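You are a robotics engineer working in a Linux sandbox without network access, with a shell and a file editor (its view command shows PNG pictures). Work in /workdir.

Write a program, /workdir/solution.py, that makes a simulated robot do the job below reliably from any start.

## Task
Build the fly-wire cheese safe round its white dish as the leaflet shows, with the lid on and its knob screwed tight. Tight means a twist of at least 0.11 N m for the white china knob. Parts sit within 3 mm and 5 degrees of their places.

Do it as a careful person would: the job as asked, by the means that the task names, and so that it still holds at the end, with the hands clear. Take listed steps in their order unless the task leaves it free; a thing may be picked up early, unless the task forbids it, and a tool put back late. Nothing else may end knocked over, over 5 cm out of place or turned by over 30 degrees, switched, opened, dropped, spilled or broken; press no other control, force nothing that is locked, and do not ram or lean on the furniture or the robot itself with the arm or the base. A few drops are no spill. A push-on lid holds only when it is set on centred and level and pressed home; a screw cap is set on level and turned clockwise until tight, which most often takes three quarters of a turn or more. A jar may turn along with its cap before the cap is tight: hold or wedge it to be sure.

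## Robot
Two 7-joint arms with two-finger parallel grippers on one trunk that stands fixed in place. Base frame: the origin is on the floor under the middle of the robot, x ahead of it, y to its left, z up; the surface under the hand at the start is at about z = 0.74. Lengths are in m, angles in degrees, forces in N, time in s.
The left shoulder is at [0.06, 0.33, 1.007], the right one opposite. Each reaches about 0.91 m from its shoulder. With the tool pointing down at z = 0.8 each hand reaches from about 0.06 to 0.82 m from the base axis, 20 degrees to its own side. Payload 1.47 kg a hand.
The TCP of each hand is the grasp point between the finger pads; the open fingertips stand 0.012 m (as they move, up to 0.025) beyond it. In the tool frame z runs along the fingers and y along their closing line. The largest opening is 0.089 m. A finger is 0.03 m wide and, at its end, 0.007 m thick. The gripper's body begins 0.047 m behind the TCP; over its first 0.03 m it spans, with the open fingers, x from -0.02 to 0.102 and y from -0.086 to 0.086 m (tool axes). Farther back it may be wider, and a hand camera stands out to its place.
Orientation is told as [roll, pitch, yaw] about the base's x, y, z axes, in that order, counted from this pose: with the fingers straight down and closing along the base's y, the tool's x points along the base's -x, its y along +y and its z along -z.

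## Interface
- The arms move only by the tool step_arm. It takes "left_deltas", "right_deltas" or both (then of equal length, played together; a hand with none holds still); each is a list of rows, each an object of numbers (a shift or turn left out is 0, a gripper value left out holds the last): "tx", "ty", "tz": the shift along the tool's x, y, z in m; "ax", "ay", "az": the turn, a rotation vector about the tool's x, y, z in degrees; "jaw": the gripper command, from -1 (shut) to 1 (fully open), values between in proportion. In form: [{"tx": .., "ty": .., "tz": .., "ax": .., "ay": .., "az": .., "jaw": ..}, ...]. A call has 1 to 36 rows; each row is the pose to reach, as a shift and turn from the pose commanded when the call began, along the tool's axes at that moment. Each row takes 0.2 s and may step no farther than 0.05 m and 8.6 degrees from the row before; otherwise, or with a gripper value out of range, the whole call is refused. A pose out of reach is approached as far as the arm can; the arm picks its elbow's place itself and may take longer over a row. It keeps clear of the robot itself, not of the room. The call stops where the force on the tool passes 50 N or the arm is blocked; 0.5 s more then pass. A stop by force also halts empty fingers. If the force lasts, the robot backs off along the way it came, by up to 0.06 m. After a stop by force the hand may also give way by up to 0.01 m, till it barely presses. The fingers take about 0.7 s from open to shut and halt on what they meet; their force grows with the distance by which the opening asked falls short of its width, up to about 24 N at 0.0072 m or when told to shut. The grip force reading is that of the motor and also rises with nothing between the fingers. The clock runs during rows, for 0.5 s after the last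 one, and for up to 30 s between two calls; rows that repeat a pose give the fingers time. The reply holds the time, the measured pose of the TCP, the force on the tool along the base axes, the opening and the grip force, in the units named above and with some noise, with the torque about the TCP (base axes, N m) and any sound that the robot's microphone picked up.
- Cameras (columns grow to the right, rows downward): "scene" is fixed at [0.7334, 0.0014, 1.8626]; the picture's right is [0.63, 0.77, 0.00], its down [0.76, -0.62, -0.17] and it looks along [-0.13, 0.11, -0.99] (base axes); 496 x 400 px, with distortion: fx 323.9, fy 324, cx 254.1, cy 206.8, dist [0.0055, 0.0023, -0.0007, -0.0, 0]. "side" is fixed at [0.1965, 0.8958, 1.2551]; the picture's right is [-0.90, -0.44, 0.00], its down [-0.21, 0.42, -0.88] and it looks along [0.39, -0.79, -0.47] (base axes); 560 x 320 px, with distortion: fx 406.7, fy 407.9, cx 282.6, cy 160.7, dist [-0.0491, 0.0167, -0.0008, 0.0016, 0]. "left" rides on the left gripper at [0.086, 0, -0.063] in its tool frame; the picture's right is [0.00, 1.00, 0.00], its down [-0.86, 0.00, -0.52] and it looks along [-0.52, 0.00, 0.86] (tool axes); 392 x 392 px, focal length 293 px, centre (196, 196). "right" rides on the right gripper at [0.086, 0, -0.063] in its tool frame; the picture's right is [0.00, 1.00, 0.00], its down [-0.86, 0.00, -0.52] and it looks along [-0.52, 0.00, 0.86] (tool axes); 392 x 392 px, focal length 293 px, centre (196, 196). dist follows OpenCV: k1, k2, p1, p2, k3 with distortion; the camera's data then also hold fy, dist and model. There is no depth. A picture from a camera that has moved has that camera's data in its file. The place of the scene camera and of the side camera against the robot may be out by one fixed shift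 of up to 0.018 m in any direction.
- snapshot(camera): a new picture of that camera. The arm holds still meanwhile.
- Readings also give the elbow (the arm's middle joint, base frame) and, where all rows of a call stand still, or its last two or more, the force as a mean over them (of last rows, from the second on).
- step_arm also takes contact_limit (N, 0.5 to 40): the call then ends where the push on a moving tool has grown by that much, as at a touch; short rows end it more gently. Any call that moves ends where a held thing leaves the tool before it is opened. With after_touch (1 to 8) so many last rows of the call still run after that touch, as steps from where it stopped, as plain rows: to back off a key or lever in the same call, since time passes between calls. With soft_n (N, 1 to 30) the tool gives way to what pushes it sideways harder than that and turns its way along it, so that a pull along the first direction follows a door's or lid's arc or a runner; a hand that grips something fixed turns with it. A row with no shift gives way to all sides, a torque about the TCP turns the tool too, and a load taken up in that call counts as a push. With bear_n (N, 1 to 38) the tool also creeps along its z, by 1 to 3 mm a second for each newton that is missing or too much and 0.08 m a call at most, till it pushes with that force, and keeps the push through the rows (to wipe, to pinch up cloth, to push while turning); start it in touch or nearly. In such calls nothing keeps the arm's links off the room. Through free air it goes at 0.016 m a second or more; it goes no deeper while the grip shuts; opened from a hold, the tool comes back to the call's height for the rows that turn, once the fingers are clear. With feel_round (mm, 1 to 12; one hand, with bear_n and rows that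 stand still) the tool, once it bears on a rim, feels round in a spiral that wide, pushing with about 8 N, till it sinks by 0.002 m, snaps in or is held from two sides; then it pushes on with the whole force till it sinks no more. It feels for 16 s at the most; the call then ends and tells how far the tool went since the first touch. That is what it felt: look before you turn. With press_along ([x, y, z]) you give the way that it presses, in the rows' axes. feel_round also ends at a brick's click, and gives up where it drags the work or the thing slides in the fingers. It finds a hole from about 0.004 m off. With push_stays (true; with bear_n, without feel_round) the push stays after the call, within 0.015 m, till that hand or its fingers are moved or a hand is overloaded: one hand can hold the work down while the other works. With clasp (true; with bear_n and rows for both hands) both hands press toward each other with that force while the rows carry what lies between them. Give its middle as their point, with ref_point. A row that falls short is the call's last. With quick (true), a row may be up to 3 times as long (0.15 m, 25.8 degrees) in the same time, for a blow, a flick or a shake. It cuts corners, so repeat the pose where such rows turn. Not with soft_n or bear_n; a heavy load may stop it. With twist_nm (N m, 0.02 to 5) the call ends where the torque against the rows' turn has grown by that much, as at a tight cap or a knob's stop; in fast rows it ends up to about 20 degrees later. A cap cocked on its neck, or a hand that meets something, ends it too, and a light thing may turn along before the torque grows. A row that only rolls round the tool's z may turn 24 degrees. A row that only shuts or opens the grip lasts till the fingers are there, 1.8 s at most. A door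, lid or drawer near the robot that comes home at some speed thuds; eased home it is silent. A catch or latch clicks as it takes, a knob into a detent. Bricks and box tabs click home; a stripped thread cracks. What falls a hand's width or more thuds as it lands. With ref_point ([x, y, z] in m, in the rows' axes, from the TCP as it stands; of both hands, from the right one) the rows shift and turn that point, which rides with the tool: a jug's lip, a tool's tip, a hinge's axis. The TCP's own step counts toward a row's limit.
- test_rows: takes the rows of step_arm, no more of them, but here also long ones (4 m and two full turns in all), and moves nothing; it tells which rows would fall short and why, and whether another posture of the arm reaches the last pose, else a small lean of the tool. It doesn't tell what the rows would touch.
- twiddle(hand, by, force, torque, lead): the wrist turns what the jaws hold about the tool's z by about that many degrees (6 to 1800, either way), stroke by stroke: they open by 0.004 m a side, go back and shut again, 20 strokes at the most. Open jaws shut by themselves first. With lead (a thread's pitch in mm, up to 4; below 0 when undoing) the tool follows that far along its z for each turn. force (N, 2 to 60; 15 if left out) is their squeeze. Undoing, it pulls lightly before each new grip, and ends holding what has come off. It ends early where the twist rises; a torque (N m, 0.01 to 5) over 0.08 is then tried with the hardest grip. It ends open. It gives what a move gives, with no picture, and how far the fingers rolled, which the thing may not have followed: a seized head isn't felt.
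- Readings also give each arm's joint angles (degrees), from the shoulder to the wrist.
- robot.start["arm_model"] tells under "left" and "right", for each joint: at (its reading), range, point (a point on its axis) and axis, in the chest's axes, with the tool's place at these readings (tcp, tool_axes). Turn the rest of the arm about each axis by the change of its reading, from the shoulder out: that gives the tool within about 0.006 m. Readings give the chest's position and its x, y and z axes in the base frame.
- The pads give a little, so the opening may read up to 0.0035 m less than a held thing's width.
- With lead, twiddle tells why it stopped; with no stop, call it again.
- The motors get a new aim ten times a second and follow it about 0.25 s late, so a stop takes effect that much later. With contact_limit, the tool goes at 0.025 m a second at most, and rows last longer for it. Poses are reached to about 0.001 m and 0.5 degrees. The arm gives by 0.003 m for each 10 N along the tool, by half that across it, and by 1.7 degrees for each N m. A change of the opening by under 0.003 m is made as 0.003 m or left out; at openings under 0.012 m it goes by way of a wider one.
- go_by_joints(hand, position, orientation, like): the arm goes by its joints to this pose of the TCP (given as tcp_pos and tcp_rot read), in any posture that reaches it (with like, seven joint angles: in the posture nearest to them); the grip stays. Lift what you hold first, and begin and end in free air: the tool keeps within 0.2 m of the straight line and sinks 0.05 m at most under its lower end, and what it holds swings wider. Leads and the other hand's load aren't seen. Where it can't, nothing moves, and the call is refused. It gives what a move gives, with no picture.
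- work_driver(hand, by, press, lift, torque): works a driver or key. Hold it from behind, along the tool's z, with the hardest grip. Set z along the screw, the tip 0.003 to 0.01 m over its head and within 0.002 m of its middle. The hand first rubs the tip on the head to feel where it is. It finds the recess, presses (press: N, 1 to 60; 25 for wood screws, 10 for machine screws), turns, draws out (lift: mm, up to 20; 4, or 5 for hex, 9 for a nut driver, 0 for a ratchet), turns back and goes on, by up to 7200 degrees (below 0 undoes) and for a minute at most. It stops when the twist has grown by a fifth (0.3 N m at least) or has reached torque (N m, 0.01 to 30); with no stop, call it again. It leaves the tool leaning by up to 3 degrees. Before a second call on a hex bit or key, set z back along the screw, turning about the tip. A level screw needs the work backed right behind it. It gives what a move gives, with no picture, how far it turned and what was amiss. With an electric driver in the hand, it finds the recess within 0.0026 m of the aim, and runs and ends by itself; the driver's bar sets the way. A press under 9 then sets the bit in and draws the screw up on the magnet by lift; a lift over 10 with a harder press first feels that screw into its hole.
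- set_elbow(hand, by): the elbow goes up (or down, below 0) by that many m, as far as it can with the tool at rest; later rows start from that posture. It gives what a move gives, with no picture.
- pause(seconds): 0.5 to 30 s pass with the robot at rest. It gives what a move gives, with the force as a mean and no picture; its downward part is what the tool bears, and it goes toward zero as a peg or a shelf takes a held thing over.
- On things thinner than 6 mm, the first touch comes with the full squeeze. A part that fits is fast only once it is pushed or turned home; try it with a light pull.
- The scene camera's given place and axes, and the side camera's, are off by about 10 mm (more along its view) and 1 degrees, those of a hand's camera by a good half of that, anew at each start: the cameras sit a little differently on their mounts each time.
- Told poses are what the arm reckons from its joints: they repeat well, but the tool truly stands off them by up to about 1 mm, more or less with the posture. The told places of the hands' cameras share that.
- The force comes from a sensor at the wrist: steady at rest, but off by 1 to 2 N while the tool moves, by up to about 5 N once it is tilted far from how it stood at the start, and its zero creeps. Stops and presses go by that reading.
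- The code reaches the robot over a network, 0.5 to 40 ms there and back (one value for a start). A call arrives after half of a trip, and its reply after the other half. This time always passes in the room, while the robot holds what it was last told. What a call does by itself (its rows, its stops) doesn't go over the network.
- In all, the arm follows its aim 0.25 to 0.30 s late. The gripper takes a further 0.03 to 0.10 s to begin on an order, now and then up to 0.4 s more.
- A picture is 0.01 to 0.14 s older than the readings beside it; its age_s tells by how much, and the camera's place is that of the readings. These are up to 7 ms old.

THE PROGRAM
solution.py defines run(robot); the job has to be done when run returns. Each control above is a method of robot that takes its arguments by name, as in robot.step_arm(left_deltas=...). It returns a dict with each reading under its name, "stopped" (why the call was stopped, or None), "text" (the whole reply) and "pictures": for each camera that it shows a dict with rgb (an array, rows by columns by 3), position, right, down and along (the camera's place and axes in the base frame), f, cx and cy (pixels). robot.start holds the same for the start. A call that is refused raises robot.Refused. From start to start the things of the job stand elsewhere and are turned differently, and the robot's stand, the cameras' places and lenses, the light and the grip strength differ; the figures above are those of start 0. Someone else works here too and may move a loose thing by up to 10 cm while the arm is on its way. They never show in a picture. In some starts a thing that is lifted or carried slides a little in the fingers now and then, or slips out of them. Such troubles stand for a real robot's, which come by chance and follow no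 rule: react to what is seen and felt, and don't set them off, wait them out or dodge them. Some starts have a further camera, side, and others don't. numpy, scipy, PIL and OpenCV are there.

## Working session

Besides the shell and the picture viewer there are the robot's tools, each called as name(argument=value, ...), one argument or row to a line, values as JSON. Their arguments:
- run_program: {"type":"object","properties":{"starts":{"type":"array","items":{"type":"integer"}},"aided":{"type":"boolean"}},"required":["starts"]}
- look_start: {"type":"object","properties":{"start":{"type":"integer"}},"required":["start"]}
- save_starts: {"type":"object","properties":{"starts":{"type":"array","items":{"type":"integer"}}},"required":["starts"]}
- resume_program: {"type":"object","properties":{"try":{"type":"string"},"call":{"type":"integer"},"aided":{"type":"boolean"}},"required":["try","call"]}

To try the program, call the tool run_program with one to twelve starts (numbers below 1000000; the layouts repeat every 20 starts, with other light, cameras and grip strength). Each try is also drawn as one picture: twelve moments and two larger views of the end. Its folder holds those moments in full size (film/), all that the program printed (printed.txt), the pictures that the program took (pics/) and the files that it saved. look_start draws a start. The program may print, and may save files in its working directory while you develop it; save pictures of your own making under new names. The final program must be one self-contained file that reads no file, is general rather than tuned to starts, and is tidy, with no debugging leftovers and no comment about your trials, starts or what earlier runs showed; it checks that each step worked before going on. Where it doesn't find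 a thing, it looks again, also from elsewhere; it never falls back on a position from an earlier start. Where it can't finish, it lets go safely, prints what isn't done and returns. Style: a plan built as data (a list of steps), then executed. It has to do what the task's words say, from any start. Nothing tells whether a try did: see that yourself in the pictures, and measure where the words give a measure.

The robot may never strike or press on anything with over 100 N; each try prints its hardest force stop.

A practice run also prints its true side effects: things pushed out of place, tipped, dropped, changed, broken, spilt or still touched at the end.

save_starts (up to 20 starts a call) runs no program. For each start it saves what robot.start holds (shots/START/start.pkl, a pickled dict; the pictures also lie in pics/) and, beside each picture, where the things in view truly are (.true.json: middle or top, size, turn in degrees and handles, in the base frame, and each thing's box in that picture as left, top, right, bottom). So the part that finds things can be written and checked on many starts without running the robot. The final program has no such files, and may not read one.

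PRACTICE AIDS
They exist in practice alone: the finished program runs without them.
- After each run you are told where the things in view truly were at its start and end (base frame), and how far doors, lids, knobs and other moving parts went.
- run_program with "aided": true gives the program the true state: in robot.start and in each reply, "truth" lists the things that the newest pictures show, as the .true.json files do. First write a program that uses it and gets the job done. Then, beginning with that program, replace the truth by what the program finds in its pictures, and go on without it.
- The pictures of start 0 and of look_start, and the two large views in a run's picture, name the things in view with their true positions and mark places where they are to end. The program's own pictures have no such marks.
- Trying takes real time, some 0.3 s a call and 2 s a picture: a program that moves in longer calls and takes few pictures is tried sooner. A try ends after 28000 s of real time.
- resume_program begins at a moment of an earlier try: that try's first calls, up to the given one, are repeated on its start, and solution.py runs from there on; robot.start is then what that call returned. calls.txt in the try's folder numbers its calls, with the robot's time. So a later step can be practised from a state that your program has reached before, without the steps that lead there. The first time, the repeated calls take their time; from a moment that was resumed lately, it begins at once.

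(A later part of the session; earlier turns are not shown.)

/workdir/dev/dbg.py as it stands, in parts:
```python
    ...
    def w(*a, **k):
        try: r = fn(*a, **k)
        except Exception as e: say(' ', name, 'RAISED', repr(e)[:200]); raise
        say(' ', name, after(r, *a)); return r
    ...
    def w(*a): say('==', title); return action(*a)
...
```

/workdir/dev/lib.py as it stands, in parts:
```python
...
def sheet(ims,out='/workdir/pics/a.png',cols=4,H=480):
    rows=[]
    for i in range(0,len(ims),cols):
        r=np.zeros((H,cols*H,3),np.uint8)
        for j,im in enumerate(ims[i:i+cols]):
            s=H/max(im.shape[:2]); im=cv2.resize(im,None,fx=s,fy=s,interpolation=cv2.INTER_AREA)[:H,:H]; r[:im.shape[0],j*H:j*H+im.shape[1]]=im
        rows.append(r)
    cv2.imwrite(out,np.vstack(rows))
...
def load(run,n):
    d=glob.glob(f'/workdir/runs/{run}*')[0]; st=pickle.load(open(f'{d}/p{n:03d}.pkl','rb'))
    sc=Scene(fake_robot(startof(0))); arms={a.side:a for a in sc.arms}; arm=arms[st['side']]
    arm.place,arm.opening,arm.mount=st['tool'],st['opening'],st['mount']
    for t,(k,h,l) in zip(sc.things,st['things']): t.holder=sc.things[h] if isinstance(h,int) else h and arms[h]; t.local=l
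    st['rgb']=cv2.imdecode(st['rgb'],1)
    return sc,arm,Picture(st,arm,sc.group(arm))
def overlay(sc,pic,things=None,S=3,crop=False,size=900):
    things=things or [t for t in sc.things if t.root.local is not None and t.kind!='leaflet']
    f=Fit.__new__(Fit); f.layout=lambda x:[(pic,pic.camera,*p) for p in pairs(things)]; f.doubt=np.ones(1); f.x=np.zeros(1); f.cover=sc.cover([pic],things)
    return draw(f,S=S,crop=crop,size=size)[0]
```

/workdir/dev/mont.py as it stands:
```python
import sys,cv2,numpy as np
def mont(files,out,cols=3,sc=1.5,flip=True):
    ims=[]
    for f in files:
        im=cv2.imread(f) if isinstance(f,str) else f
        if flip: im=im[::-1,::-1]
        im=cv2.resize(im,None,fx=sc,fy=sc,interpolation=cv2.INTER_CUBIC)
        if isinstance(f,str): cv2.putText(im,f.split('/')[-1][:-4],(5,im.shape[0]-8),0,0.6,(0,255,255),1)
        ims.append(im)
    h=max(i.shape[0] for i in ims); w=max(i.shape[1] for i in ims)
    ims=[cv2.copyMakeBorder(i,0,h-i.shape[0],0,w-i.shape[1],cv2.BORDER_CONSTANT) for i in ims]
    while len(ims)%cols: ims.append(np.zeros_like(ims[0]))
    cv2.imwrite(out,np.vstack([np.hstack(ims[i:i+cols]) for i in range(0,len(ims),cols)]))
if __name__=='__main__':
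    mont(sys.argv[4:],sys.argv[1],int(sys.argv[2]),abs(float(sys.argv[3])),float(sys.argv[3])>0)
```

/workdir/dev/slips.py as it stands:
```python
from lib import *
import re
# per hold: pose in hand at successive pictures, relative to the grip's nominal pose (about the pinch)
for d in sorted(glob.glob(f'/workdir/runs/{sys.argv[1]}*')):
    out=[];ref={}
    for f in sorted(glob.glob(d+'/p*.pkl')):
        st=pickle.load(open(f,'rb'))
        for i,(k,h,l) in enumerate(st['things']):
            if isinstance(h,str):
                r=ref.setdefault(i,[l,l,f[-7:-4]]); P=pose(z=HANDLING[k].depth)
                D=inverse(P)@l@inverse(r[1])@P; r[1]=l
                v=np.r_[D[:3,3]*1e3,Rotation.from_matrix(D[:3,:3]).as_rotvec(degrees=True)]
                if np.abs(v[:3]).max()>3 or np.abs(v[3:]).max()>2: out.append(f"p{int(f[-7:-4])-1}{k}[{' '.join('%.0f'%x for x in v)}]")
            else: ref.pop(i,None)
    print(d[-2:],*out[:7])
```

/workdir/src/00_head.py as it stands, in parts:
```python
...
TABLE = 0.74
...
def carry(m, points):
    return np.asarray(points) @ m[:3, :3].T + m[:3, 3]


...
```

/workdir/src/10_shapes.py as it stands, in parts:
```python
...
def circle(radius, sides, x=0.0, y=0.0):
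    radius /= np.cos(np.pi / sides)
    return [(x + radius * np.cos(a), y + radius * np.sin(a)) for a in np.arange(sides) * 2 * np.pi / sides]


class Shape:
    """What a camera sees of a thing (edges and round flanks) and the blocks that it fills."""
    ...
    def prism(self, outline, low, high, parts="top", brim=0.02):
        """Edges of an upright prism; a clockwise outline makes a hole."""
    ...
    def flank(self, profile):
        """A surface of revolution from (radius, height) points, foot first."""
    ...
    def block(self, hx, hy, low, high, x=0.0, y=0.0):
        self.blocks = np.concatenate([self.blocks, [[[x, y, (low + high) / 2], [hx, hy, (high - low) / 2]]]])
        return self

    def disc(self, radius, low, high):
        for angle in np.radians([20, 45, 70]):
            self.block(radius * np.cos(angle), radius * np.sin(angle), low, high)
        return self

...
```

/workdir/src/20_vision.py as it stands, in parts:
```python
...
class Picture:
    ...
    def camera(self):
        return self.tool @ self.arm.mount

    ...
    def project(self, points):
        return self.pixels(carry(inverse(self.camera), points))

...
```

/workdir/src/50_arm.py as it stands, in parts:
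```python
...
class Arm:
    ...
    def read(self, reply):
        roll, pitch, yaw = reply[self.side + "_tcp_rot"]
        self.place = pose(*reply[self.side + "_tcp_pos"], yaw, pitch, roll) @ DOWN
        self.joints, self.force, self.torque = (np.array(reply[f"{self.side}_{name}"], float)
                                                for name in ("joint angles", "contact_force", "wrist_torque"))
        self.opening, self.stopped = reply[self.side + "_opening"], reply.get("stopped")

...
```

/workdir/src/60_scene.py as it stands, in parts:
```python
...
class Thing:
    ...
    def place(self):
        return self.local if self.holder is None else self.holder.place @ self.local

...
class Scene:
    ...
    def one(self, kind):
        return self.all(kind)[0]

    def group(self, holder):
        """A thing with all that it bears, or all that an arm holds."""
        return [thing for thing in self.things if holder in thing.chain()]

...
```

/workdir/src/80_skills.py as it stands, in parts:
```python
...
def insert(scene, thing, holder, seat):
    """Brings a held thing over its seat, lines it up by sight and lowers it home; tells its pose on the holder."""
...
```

run_program(
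  starts=[40,42,44,47,50,52],
)

```text
start 40: the program ran to its end; ended at 744 s after 518 calls; force stops 0; side effects: none; picture: runs/019_start40/film.png
truly, at the start (base frame, m): oak safe base middle [0.566, 0.011, 0.751], turned 146.0 degrees; grooved corner post middle [0.468, 0.384, 0.811], turned -73.0 degrees; fly-wire panel middle [0.651, 0.235, 0.798], turned -68.0 degrees; grooved corner post middle [0.484, 0.333, 0.811], turned 17.0 degrees; fly-wire panel middle [0.694, 0.252, 0.798], turned -68.0 degrees; grooved corner post middle [0.499, 0.281, 0.811], turned -73.0 degrees; fly-wire panel middle [0.737, 0.269, 0.798], turned -68.0 degrees; grooved corner post middle [0.515, 0.229, 0.811], turned -163.0 degrees; fly-wire panel middle [0.779, 0.286, 0.798], turned -68.0 degrees; white cheese dish middle [0.663, 0.478, 0.754], turned 108.0 degrees; square top frame middle [0.519, -0.289, 0.747], turned -92.0 degrees; green safe lid middle [0.82, -0.231, 0.759], turned -172.0 degrees; white china knob middle [0.723, -0.352, 0.754], turned -78.0 degrees; post rack middle [0.491, 0.307, 0.751], turned -73.0 degrees
truly, at the end (base frame, m): oak safe base middle [0.568, 0.053, 0.751], turned 146.0 degrees; grooved corner post middle [0.668, 0.073, 0.811], turned 146.0 degrees; fly-wire panel middle [0.627, 0.013, 0.814], turned 56.0 degrees; grooved corner post middle [0.587, -0.047, 0.811], turned 56.0 degrees; fly-wire panel middle [0.608, 0.114, 0.814], turned 146.0 degrees; grooved corner post middle [0.548, 0.154, 0.811], turned -124.0 degrees; fly-wire panel middle [0.527, -0.006, 0.814], turned 146.0 degrees; grooved corner post middle [0.467, 0.034, 0.811], turned -34.0 degrees; fly-wire panel middle [0.508, 0.094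, 0.814], turned -124.0 degrees; white cheese dish middle [0.567, 0.053, 0.77], turned 73.0 degrees; square top frame middle [0.567, 0.054, 0.874], turned -124.0 degrees; green safe lid middle [0.566, 0.058, 0.899], turned 150.0 degrees; white china knob middle [0.566, 0.056, 0.928], turned -114.0 degrees; living room light switch middle [0.55, -0.487, 1.15], slid to -0.0 (shut 0.0, open 0.003)
truly, parts that move: living room light switch slides from 0 (shut) to 3 (open) mm: -0 at the start, -0 to -0 on the way, -0 at the end
set the knob on its stud: the knob is not seen as it should lie in the fingers
set the knob on its stud: the knob does not lie as it should
set the knob on its stud: the base is not where it was
set the knob on its stud: the base is not where it was
Not done: set the knob on its stud; screw the knob tight; take the hands clear

start 42: the program ran to its end; ended at 493 s after 358 calls; force stops 0; side effects: none; picture: runs/019_start42/film.png
truly, at the start (base frame, m): oak safe base middle [0.533, -0.03, 0.751], turned -89.0 degrees; grooved corner post middle [0.392, 0.151, 0.811], turned -103.0 degrees; fly-wire panel middle [0.523, 0.198, 0.798], turned -83.0 degrees; grooved corner post middle [0.38, 0.099, 0.811], turned -13.0 degrees; fly-wire panel middle [0.569, 0.204, 0.798], turned -83.0 degrees; grooved corner post middle [0.367, 0.046, 0.811], turned -103.0 degrees; fly-wire panel middle [0.614, 0.209, 0.798], turned -83.0 degrees; grooved corner post middle [0.355, -0.006, 0.811], turned 167.0 degrees; fly-wire panel middle [0.66, 0.214, 0.798], turned -83.0 degrees; white cheese dish middle [0.46, 0.401, 0.754], turned 97.0 degrees; square top frame middle [0.467, -0.23, 0.747], turned -88.0 degrees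; green safe lid middle [0.672, -0.344, 0.759], turned 173.0 degrees; white china knob middle [0.426, -0.435, 0.754], turned -61.0 degrees; post rack middle [0.374, 0.072, 0.751], turned -103.0 degrees; panel rack middle [0.591, 0.206, 0.75], turned -83.0 degrees
truly, at the end (base frame, m): oak safe base middle [0.534, -0.03, 0.751], turned -89.0 degrees; grooved corner post middle [0.607, -0.101, 0.811], turned 91.0 degrees; fly-wire panel middle [0.523, 0.197, 0.798], turned -83.0 degrees; grooved corner post middle [0.605, 0.043, 0.811], turned -179.0 degrees; fly-wire panel middle [0.569, 0.204, 0.798], turned -83.0 degrees; grooved corner post middle [0.463, -0.103, 0.811], turned 1.0 degrees; fly-wire panel middle [0.614, 0.209, 0.798], turned -83.0 degrees; grooved corner post middle [0.46, 0.041, 0.811], turned -89.0 degrees; fly-wire panel middle [0.66, 0.214, 0.798], turned -83.0 degrees; white cheese dish middle [0.534, -0.03, 0.77], turned -173.0 degrees; square top frame middle [0.467, -0.23, 0.747], turned -88.0 degrees; green safe lid middle [0.672, -0.344, 0.759], turned 173.0 degrees; white china knob middle [0.426, -0.435, 0.754], turned -61.0 degrees; living room light switch middle [0.45, -0.587, 1.15], slid to -0.0 (shut 0.0, open 0.003)
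truly, parts that move: living room light switch slides from 0 (shut) to 3 (open) mm: -0 at the start, -0 to -0 on the way, -0 at the end
slide panel 1 into the grooves: the panel is not seen as it should lie in the fingers
slide panel 1 into the grooves: the panel is not seen as it should lie in the fingers
slide panel 1 into the grooves: the panel is not seen as it should lie in the fingers
slide panel 1 into the grooves: the panel is not seen as it should lie in the fingers
Not done: slide panel 1 into the grooves; slide panel 2 into the grooves; slide panel 3 into the grooves; slide panel 4 into the grooves; set the top frame on the pegs; put the lid on; set the knob on its stud; screw the knob tight; take the hands clear

start 44: the program ran to its end; ended at 674 s after 464 calls; force stops 0; side effects: none; picture: runs/019_start44/film.png
truly, at the start (base frame, m): oak safe base middle [0.402, -0.175, 0.751], turned -123.0 degrees; grooved corner post middle [0.355, 0.19, 0.811], turned -123.0 degrees; fly-wire panel middle [0.436, 0.045, 0.798], turned -88.0 degrees; grooved corner post middle [0.326, 0.144, 0.811], turned -33.0 degrees; fly-wire panel middle [0.482, 0.046, 0.798], turned -88.0 degrees; grooved corner post middle [0.297, 0.099, 0.811], turned -123.0 degrees; fly-wire panel middle [0.528, 0.048, 0.798], turned -88.0 degrees; grooved corner post middle [0.268, 0.053, 0.811], turned 147.0 degrees; fly-wire panel middle [0.574, 0.049, 0.798], turned -88.0 degrees; white cheese dish middle [0.61, 0.248, 0.754], turned -180.0 degrees; square top frame middle [0.343, -0.432, 0.747], turned -120.0 degrees; green safe lid middle [0.625, -0.457, 0.759], turned -91.0 degrees; white china knob middle [0.568, -0.229, 0.754], turned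 96.0 degrees; post rack middle [0.312, 0.122, 0.751], turned -123.0 degrees; panel rack middle [0.505, 0.047, 0.75], turned -88.0 degrees; cheese safe leaflet middle [0.736, -0.122, 0.873], turned -96.0 degrees
truly, at the end (base frame, m): oak safe base middle [0.402, -0.175, 0.751], turned -123.0 degrees; grooved corner post middle [0.501, -0.154, 0.811], turned 147.0 degrees; fly-wire panel middle [0.462, -0.215, 0.814], turned -123.0 degrees; grooved corner post middle [0.423, -0.275, 0.811], turned 57.0 degrees; fly-wire panel middle [0.362, -0.236, 0.814], turned 147.0 degrees; grooved corner post middle [0.302, -0.197, 0.811], turned -33.0 degrees; fly-wire panel middle [0.441, -0.115, 0.814], turned 147.0 degrees; grooved corner post middle [0.381, -0.076, 0.811], turned -123.0 degrees; fly-wire panel middle [0.341, -0.137, 0.814], turned -123.0 degrees; white cheese dish middle [0.402, -0.176, 0.77], turned 147.0 degrees; square top frame middle [0.401, -0.175, 0.874], turned -123.0 degrees; green safe lid middle [0.401, -0.175, 0.892], turned -124.0 degrees; white china knob middle [0.401, -0.175, 0.916], turned 97.0 degrees; living room light switch middle [0.35, -0.687, 1.15], slid to -0.0 (shut 0.0, open 0.003)
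truly, parts that move: living room light switch slides from 0 (shut) to 3 (open) mm: -0 at the start, -0 to -0 on the way, -0 at the end
The cheese safe is built and its knob is tight.

start 47: the program ran to its end; ended at 744 s after 528 calls; force stops 0; side effects: none; picture: runs/019_start47/film.png
truly, at the start (base frame, m): oak safe base middle [0.682, -0.052, 0.751], turned -92.0 degrees; grooved corner post middle [0.503, 0.18, 0.811], turned -96.0 degrees; fly-wire panel middle [0.583, 0.174, 0.798], turned -96.0 degrees; grooved corner post middle [0.497, 0.126, 0.811], turned -6.0 degrees; fly-wire panel middle [0.629, 0.169, 0.798], turned -96.0 degrees; grooved corner post middle [0.492, 0.072, 0.811], turned -96.0 degrees; fly-wire panel middle [0.675, 0.164, 0.798], turned -96.0 degrees; grooved corner post middle [0.486, 0.019, 0.811], turned 174.0 degrees; fly-wire panel middle [0.721, 0.159, 0.798], turned -96.0 degrees; white cheese dish middle [0.768, 0.368, 0.754], turned -4.0 degrees; square top frame middle [0.533, -0.421, 0.747], turned 72.0 degrees; green safe lid middle [0.778, -0.285, 0.759], turned -115.0 degrees; white china knob middle [0.693, -0.466, 0.754], turned -178.0 degrees; post rack middle [0.494, 0.099, 0.751], turned -96.0 degrees; panel rack middle [0.652, 0.167, 0.75], turned -96.0 degrees; living room light switch middle [0.55, -0.587, 1.15], slid to -0.0 (shut 0.0, open 0.003)
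truly, at the end (base frame, m): oak safe base middle [0.622, -0.032, 0.751], turned -92.0 degrees; grooved corner post middle [0.691, -0.106, 0.811], turned 88.0 degrees; fly-wire panel middle [0.693, -0.035, 0.814], turned -92.0 degrees; grooved corner post middle [0.697, 0.038, 0.811], turned 177.0 degrees; fly-wire panel middle [0.619, -0.104, 0.814], turned -2.0 degrees; grooved corner post middle [0.548, -0.101, 0.811], turned -2.0 degrees; fly-wire panel middle [0.625, 0.041, 0.814], turned 178.0 degrees; grooved corner post middle [0.553, 0.043, 0.811], turned -91.0 degrees; fly-wire panel middle [0.55, -0.03, 0.814], turned 88.0 degrees; white cheese dish middle [0.623, -0.032, 0.77], turned -5.0 degrees; square top frame middle [0.622, -0.031, 0.874], turned -92.0 degrees; green safe lid middle [0.779, -0.282, 0.759], turned -115.0 degrees; white china knob middle [0.693, -0.466, 0.754], turned -178.0 degrees; living room light switch middle [0.55, -0.587, 1.15], slid to -0.0 (shut 0.0, open 0.003)
truly, parts that move: living room light switch slides from 0 (shut) to 3 (open) mm: -0 at the start, -0 to -0 on the way, -0 at the end
put the lid on: the base is not where it was
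put the lid on: the base is not where it was
put the lid on: the base is not where it was
put the lid on: the base is not where it was
Not done: put the lid on; set the knob on its stud; screw the knob tight; take the hands clear

start 50: the program ran to its end; ended at 597 s after 421 calls; force stops 0; side effects: none; picture: runs/019_start50/film.png
truly, at the start (base frame, m): oak safe base middle [0.552, -0.063, 0.751], turned 100.0 degrees; grooved corner post middle [0.527, 0.282, 0.811], turned -89.0 degrees; fly-wire panel middle [0.63, 0.166, 0.798], turned -89.0 degrees; grooved corner post middle [0.528, 0.228, 0.811], turned 1.0 degrees; fly-wire panel middle [0.676, 0.167, 0.798], turned -89.0 degrees; grooved corner post middle [0.529, 0.174, 0.811], turned -89.0 degrees; fly-wire panel middle [0.722, 0.168, 0.798], turned -89.0 degrees; grooved corner post middle [0.53, 0.12, 0.811], turned -179.0 degrees; fly-wire panel middle [0.768, 0.169, 0.798], turned -89.0 degrees; white cheese dish middle [0.661, 0.331, 0.754], turned -28.0 degrees; square top frame middle [0.484, -0.331, 0.747], turned 94.0 degrees; green safe lid middle [0.671, -0.267, 0.759], turned -89.0 degrees; white china knob middle [0.809, -0.346, 0.754], turned -139.0 degrees; post rack middle [0.529, 0.201, 0.751], turned -89.0 degrees; panel rack middle [0.699, 0.167, 0.75], turned -89.0 degrees
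truly, at the end (base frame, m): oak safe base middle [0.552, -0.063, 0.751], turned 100.0 degrees; grooved corner post middle [0.635, -0.122, 0.811], turned 101.0 degrees; fly-wire panel middle [0.564, -0.135, 0.814], turned 10.0 degrees; grooved corner post middle [0.493, -0.147, 0.811], turned 10.0 degrees; fly-wire panel middle [0.623, -0.051, 0.814], turned -80.0 degrees; grooved corner post middle [0.61, 0.02, 0.811], turned -170.0 degrees; fly-wire panel middle [0.48, -0.076, 0.814], turned 100.0 degrees; grooved corner post middle [0.468, -0.005, 0.811], turned -80.0 degrees; fly-wire panel middle [0.54, 0.008, 0.814], turned 10.0 degrees; white cheese dish middle [0.552, -0.062, 0.77], turned -19.0 degrees; square top frame middle [0.451, -0.412, 0.747], turned 1.0 degrees; green safe lid middle [0.671, -0.267, 0.759], turned -89.0 degrees; white china knob middle [0.809, -0.346, 0.754], turned -139.0 degrees; living room light switch middle [0.55, -0.587, 1.15], slid to -0.0 (shut 0.0, open 0.003)
truly, parts that move: living room light switch slides from 0 (shut) to 3 (open) mm: -0 at the start, -0 to -0 on the way, -0 at the end
set the top frame on the pegs: the base is not where it was
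set the top frame on the pegs: the right arm was stopped on its way
set the top frame on the pegs: the frame has slipped out of the fingers
set the top frame on the pegs: the base is not where it was
Not done: set the top frame on the pegs; put the lid on; set the knob on its stud; screw the knob tight; take the hands clear

start 52: the program ran to its end; ended at 706 s after 477 calls; force stops 0; side effects: none; picture: runs/019_start52/film.png
truly, at the start (base frame, m): oak safe base middle [0.685, -0.132, 0.751], turned 85.0 degrees; grooved corner post middle [0.44, 0.211, 0.811], turned -70.0 degrees; fly-wire panel middle [0.627, 0.115, 0.798], turned -71.0 degrees; grooved corner post middle [0.458, 0.161, 0.811], turned 20.0 degrees; fly-wire panel middle [0.671, 0.129, 0.798], turned -71.0 degrees; grooved corner post middle [0.477, 0.11, 0.811], turned -70.0 degrees; fly-wire panel middle [0.714, 0.144, 0.798], turned -71.0 degrees; grooved corner post middle [0.495, 0.059, 0.811], turned -160.0 degrees; fly-wire panel middle [0.758, 0.159, 0.798], turned -71.0 degrees; white cheese dish middle [0.675, 0.324, 0.754], turned 175.0 degrees; square top frame middle [0.476, -0.182, 0.747], turned 177.0 degrees; green safe lid middle [0.743, -0.439, 0.759], turned 165.0 degrees; white china knob middle [0.608, -0.406, 0.754], turned 61.0 degrees; post rack middle [0.467, 0.135, 0.751], turned -70.0 degrees; panel rack middle [0.692, 0.137, 0.75], turned -71.0 degrees
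truly, at the end (base frame, m): oak safe base middle [0.524, -0.114, 0.751], turned 85.0 degrees; grooved corner post middle [0.589, -0.192, 0.811], turned 85.0 degrees; fly-wire panel middle [0.595, -0.121, 0.814], turned -95.0 degrees; grooved corner post middle [0.602, -0.049, 0.811], turned 175.0 degrees; fly-wire panel middle [0.517, -0.186, 0.814], turned -5.0 degrees; grooved corner post middle [0.445, -0.179, 0.811], turned -5.0 degrees; fly-wire panel middle [0.53, -0.042, 0.814], turned 175.0 degrees; grooved corner post middle [0.458, -0.036, 0.811], turned -95.0 degrees; fly-wire panel middle [0.452, -0.108, 0.814], turned -96.0 degrees; white cheese dish middle [0.524, -0.114, 0.77], turned 171.0 degrees; square top frame middle [0.524, -0.114, 0.874], turned -96.0 degrees; green safe lid middle [0.524, -0.114, 0.892], turned -96.0 degrees; white china knob middle [0.524, -0.114, 0.916], turned 145.0 degrees; living room light switch middle [0.55, -0.637, 1.15], slid to -0.0 (shut 0.0, open 0.003)
truly, parts that move: living room light switch slides from 0 (shut) to 3 (open) mm: -0 at the start, -0 to -0 on the way, -0 at the end
The cheese safe is built and its knob is tight.
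```

```bash
cd /workdir && c() { grep -v stop | sed 's/  */ /g' | uniq | cut -c1-$1; }; echo 42; awk '/slide panel 1/{p=1} p' runs/019_start42/log.txt | c 70 | sed -n 4,13p; echo 47; awk '/put the lid/{p=1} p' runs/019_start47/log.txt | c 70 | sed -n 3,10p; echo 50;  awk '/set the top/{p=1} p' runs/019_start50/log.txt | c 70 | sed -n 3,10p; grep -h 'stop.*blocked\|sound\|heard' runs/019*/log.txt | cut -c1-160 | head -5; echo 40; awk '/set the knob/{p=1} p' runs/019_start40/log.txt | c 70 | sed -n 3,20p; grep -h settle runs/019_start44/log.txt | sed 's/  */ /g' | head -5
```

```text
42
280 p38 panel_rack 0.84/393 [-0.3 0.2 -0.1] 1.0 0.8 0.9 0.8 1.0
285 take panel left tilt 0 w=5.5 at [522.6 198.4] q=[ 16. 10. -1. 124.
286 p39 panel@hand 0.71/95 [-0.1 -0.2 -0. 0.1]
286 p39 panel@hand 0.71/95 [-0.1 -0.2 -0.1 0.1]
286 p39 panel@hand 0.72/95 [-0.1 -0.2 -0. 0.2]
294 p40 base 0.95/547 [-0.2 -0.5 -0.1] 1.0 1.0 0.8 1.0 0.9 0.9
294 p40 panel@hand 0.67/110 [0.1 0.1 0. 0.1 0.1]
294 p40 panel@hand 0.68/128 [-0.1 2.2 0.3 2.1 -0.5]
294 p40 base/post 0.92/105 [0. 0.] 0.9 0.9
297 p41 base 0.94/514 [0.1 0.4 0. ] 1.0 0.9 1.0 1.0 0.9 0.5
47
484 p63 lid 0.65/194 [0.4 0.5 0.1]
484 p63 lid 0.70/194 [0.3 0.5 0.1]
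489 take lid right tilt 20 w=23.9 at [ 777.7 -284.5] q=[ -1. 56. -0. 6
490 p64 lid@hand 0.59/124 [-0.1 0.1 0.2 0.4]
490 p64 lid@hand 0.61/123 [-0.1 0.2 0.2 0.4]
498 p65 base 0.94/38 [-0.8 -0.3 0. ] 1.0
498 p65 lid@hand 0.73/122 [ 0. -0.6 -0.3 -0.2 -0.5]
498 p65 lid@hand 0.73/122 [ 0. -0.7 -0.3 -0.2 -0.5]
50
486 take frame right tilt 0 w=24.9 at [ 484.2 -331. ] q=[ 1. 24. -1. 1
487 p60 frame@hand 0.89/75 [ 0.2 0.1 -0.1 -1. ]
487 p60 frame@hand 0.91/75 [ 0.2 0.1 -0.1 -1. ]
487 p60 frame@hand 0.91/76 [ 0.2 0.2 -0.1 -1.4]
498 p61 base 0.59/163 [-0.7 -0.5 0.2] 1.0 0.3 0.6 0.9 0.4
498 p61 base 0.59/163 [-0.7 -0.4 0.2] 1.0 0.3 0.6 0.9 0.4
498 p61 base 0.60/163 [-0.7 -0.4 0.2] 1.0 0.3 0.6 0.9 0.4
498 p61 frame@hand 0.93/75 [-0.1 -0.4 0.1 0.2 0.7]
526    stop r stopped (right hand): the held thing left the tool; the commanded pose [ 469.4 -398.1 1211.5] F [ 2.7  4.  -2.5] heard: thud
40
549 take knob right tilt 0 w=31.6 at [ 723.3 -352.1] q=[-2. 51. -0. 74
550 p72 knob@hand 0.65/48 [-0. 0. -0.]
550 p72 knob@hand 0.58/48 [ 0. 0.1 -0. ]
550 p72 knob@hand 0.61/48 [ 0.1 0.1 -0. ]
557 p73 base 0.88/278 [ 0.4 -0.1 0. ] 1.0 0.8 0.9 1.0 0.9
557 p73 base 0.87/278 [ 0.4 -0.1 0. ] 1.0 0.7 0.9 1.0 0.9
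557 p73 knob@hand 0.45/39 [-0. 0.9 -0.2 0. ]
557 p73 knob@hand 0.52/39 [0.1 1.6 1.3 0. ]
557 p73 knob@hand 0.53/41 [ 0.2 1.5 4.7 -0.3]
557 insert RAISED Trouble('the knob is not seen as it should lie in th
590 p74 base 0.86/901 [-0.4 0.1 -0.1]
590 p74 base 0.87/901 [-0.4 0.1 -0.1]
590 p74 panel_rack 1.00/272 [0.2 0.6 0. ]
590 p74 post_rack 0.94/302 [0.2 0.5 0. ]
590 p74 post_rack 0.96/302 [0.2 0.5 0. ]
590 p74 post_rack 0.95/302 [0.2 0.5 0. ]
590 survey 
590 == set the knob on its stud
68 settle [ 0.1 -0.2 0.1 0.1 0.1 -0.2] [-0.3 -0.1 -0.4 0.1 0.1 0.3] [ 0.3 -0.1 0.4 -0. -0. -0.2]
107 settle [-0.1 0.4 -0.1 0.2 -0.2 -0.2] [-0.4 -0.3 -0.2 -0.3 0. 0.3] [ 0.9 -0.7 0.6 -0.3 0. -0.2]
149 settle [-1. 0.1 0.2 0.3 0.1 -0.1] [ 1.1 -0.2 -0. -0.3 -0.2 -0.1] [ 0.1 -0.2 -0.1 0.3 0.1 0.4]
192 settle [-0. -0. -0.5 0.1 0.2 -0.2] [ 0.7 -0.6 0.8 -0.1 -0.3 0.3] [-0.8 1.2 -1.1 0.1 0.2 -0.2]
229 settle [ 1. 0. 0.2 0. -0.2 -0.2] [-1.1 0.1 -0.3 0.2 0.2 -0.1] [ 0.8 -0.1 -0.2 -0.4 -0.1 0.4]
```

```bash
cd /workdir/dev && cat > w.py <<'EOF'
from lib import *
# w.py run:n[h|r] ... ; overlays with the poses known at the NEXT picture if suffix +
ims=[]
for a in sys.argv[1:]:
    run,n=a.split(':'); k=int(n.rstrip('hr+')); sc,arm,pic=load(run,k)
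    if '+' in n:
        s2,_,_=load(run,k+1)
        for t,u in zip(sc.things,s2.things):
            if (isinstance(t.holder,Arm))==(isinstance(u.holder,Arm)): t.local=u.local
        pic.load={t:t.place for t in sc.group(arm)}
    ims.append(cv2.resize(pic.rgb[:,:,::-1],None,fx=2,fy=2,interpolation=cv2.INTER_CUBIC) if 'r' in n else overlay(sc,pic,sc.group(arm),S=6,crop=True) if 'h' in n else overlay(sc,pic,S=2))
sheet(ims,cols=min(3,len(ims)),H=520)
EOF
python3 w.py 019_start50:62 019_start47:66 019_start42:41 019_start40:72h 019_start40:73h 019_start47:64
```

```text
(no output)
```

View /workdir/pics/a.png

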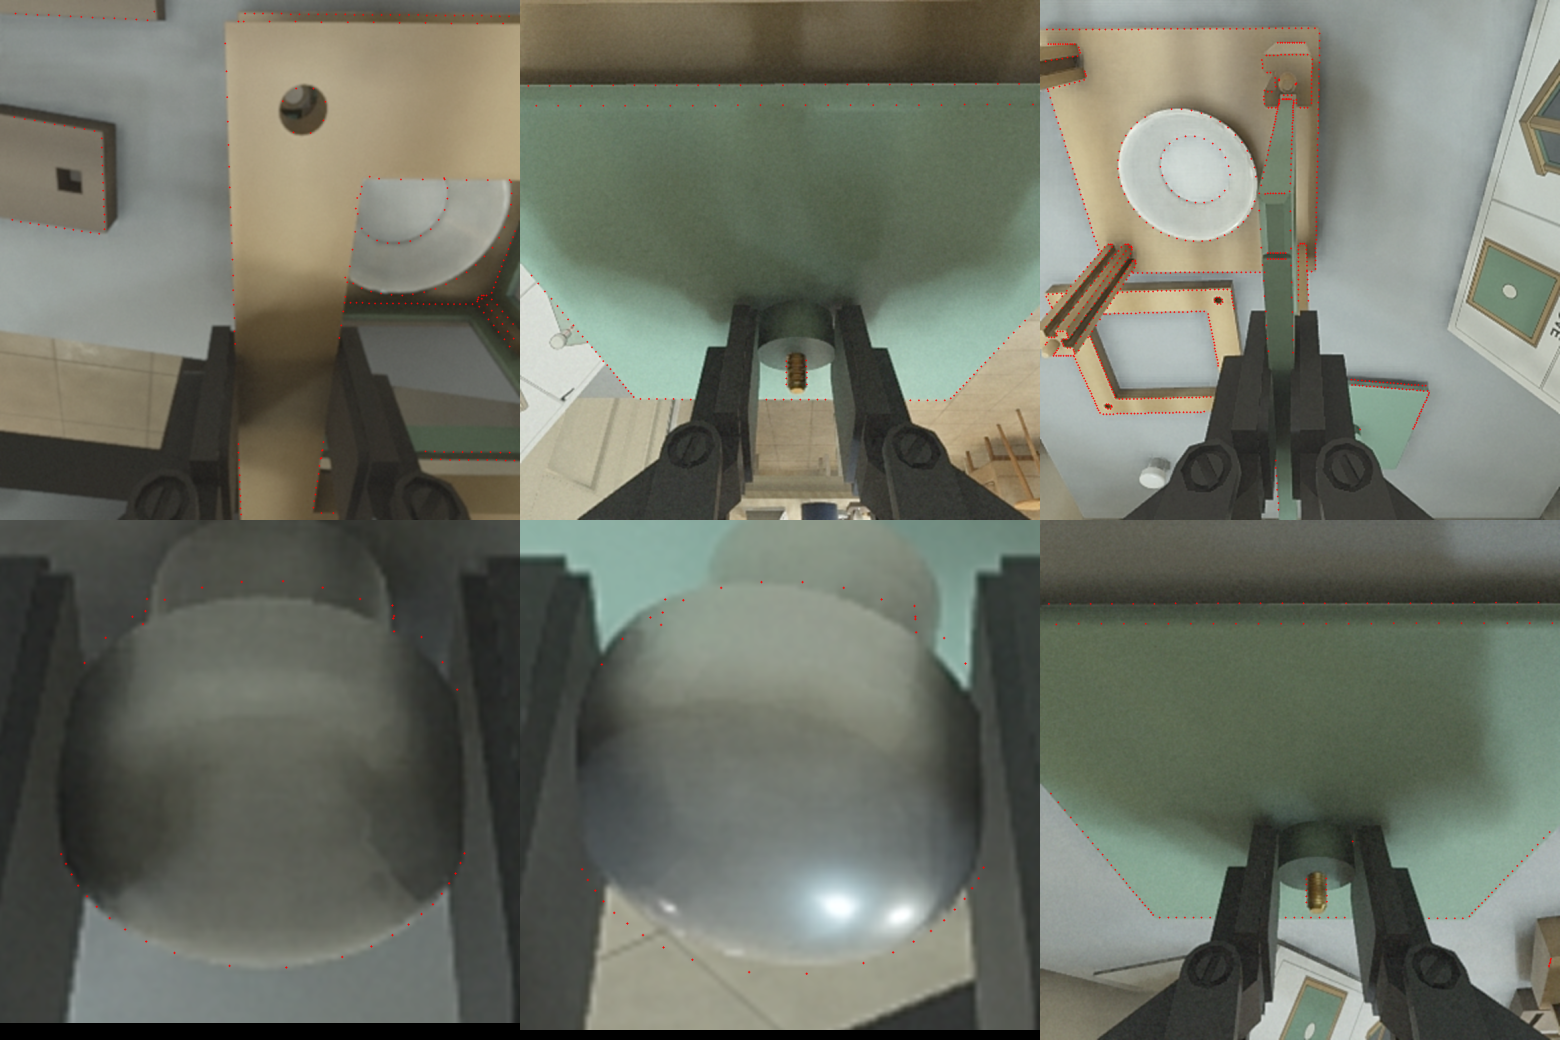

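```bash
cd /workdir/dev && sed -i 's/np.abs(v\[:3\]).max()>3 or np.abs(v\[3:\]).max()>2:/np.abs(v[:3]).max()>2.2 or np.abs(v[4:5]).max()>2:/; s/out\[:7\]/out[:12]/' slips.py && python3 slips.py 019; cat > t12.py <<'EOF'
from lib import *
import lib
from scipy.optimize import minimize
# knob profile from pictures in which it stands at a known height
data=[]
for d in sorted(glob.glob('/workdir/runs/01[789]*')):
    run=d.split('/')[-1]; log=open(d+'/log.txt').read()
    import re
    for n in sorted({int(m) for m in re.findall(r' p(\d+) knob(?:@hand)? 0\.[5-9]',log)}):
        sc,arm,pic=load(run,n); k=sc.one('knob')
        if np.linalg.norm(pic.camera[:3,3]-k.place[:3,3])<0.2 and (abs(k.place[2,3]-TABLE)<.001 or (k.holder is sc.one('lid') and k.local[2,3]<.03 and run[-2:]!='40')): data.append((sc,pic,k))
print(len(data))
def shape(R,zc,ht,pt,hb,pb,rn):
    s=Shape('white',0.002,0.0005).prism(circle(rn,24),0,0.0145,'foot').flank([(rn,0.001),(rn,0.012)])
    a=np.linspace(0,1.5,40)
    s.flank([(R*np.cos(t)**pb,zc-hb*np.sin(t)**pb) for t in a[::-1]]+[(R*np.cos(t)**pt,zc+ht*np.sin(t)**pt) for t in a[1:]])
    return s.block(0.008,0.008,0,0.0145).disc(0.014,0.017,0.025)
EOF
python3 t12.py; python3 - <<'EOF'
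import sys; sys.argv=['x']; sys.path.insert(0,'/workdir/dev')
exec(open('/workdir/dev/t12.py').read())
ims=[]
for sc,pic,k in data[::max(1,len(data)//5)][:5]:
    c=pic.project(carry(k.place,[0,0,.015])); h=int(.024/np.linalg.norm(pic.camera[:3,3]-k.place[:3,3])*330); x,y=c.astype(int)
    ims.append(cv2.resize((255*(pic.rgb[y-h:y+h,x-h:x+h,::-1]/255.)**.7).astype(np.uint8),(300,300),interpolation=cv2.INTER_CUBIC))
sheet(ims,cols=5,H=300)
EOF
```

```text
40 p27post[-0 0 3 -0 -1 0] p45panel[0 0 -2 -0 0 0] p62frame[0 0 6 -3 -0 0]
42 p67panel[-0 0 -4 -0 -2 0]
44 p68knob[0 0 -0 0 7 -0]
47
50 p48panel[0 -0 3 -0 1 0]
52 p71knob[-0 -0 0 -0 7 0]Traceback (most recent call last):
  File "/workdir/dev/t12.py", line 11, in <module>
    if np.linalg.norm(pic.camera[:3,3]-k.place[:3,3])<0.2 and (abs(k.place[2,3]-TABLE)<.001 or (k.holder is sc.one('lid') and k.local[2,3]<.03 and run[-2:]!='40')): data.append((sc,pic,k))
                                       ~~~~~~~^^^^^^
TypeError: 'NoneType' object is not subscriptable
Traceback (most recent call last):
  File "<stdin>", line 2, in <module>
  File "<string>", line 11, in <module>
TypeError: 'NoneType' object is not subscriptable
```

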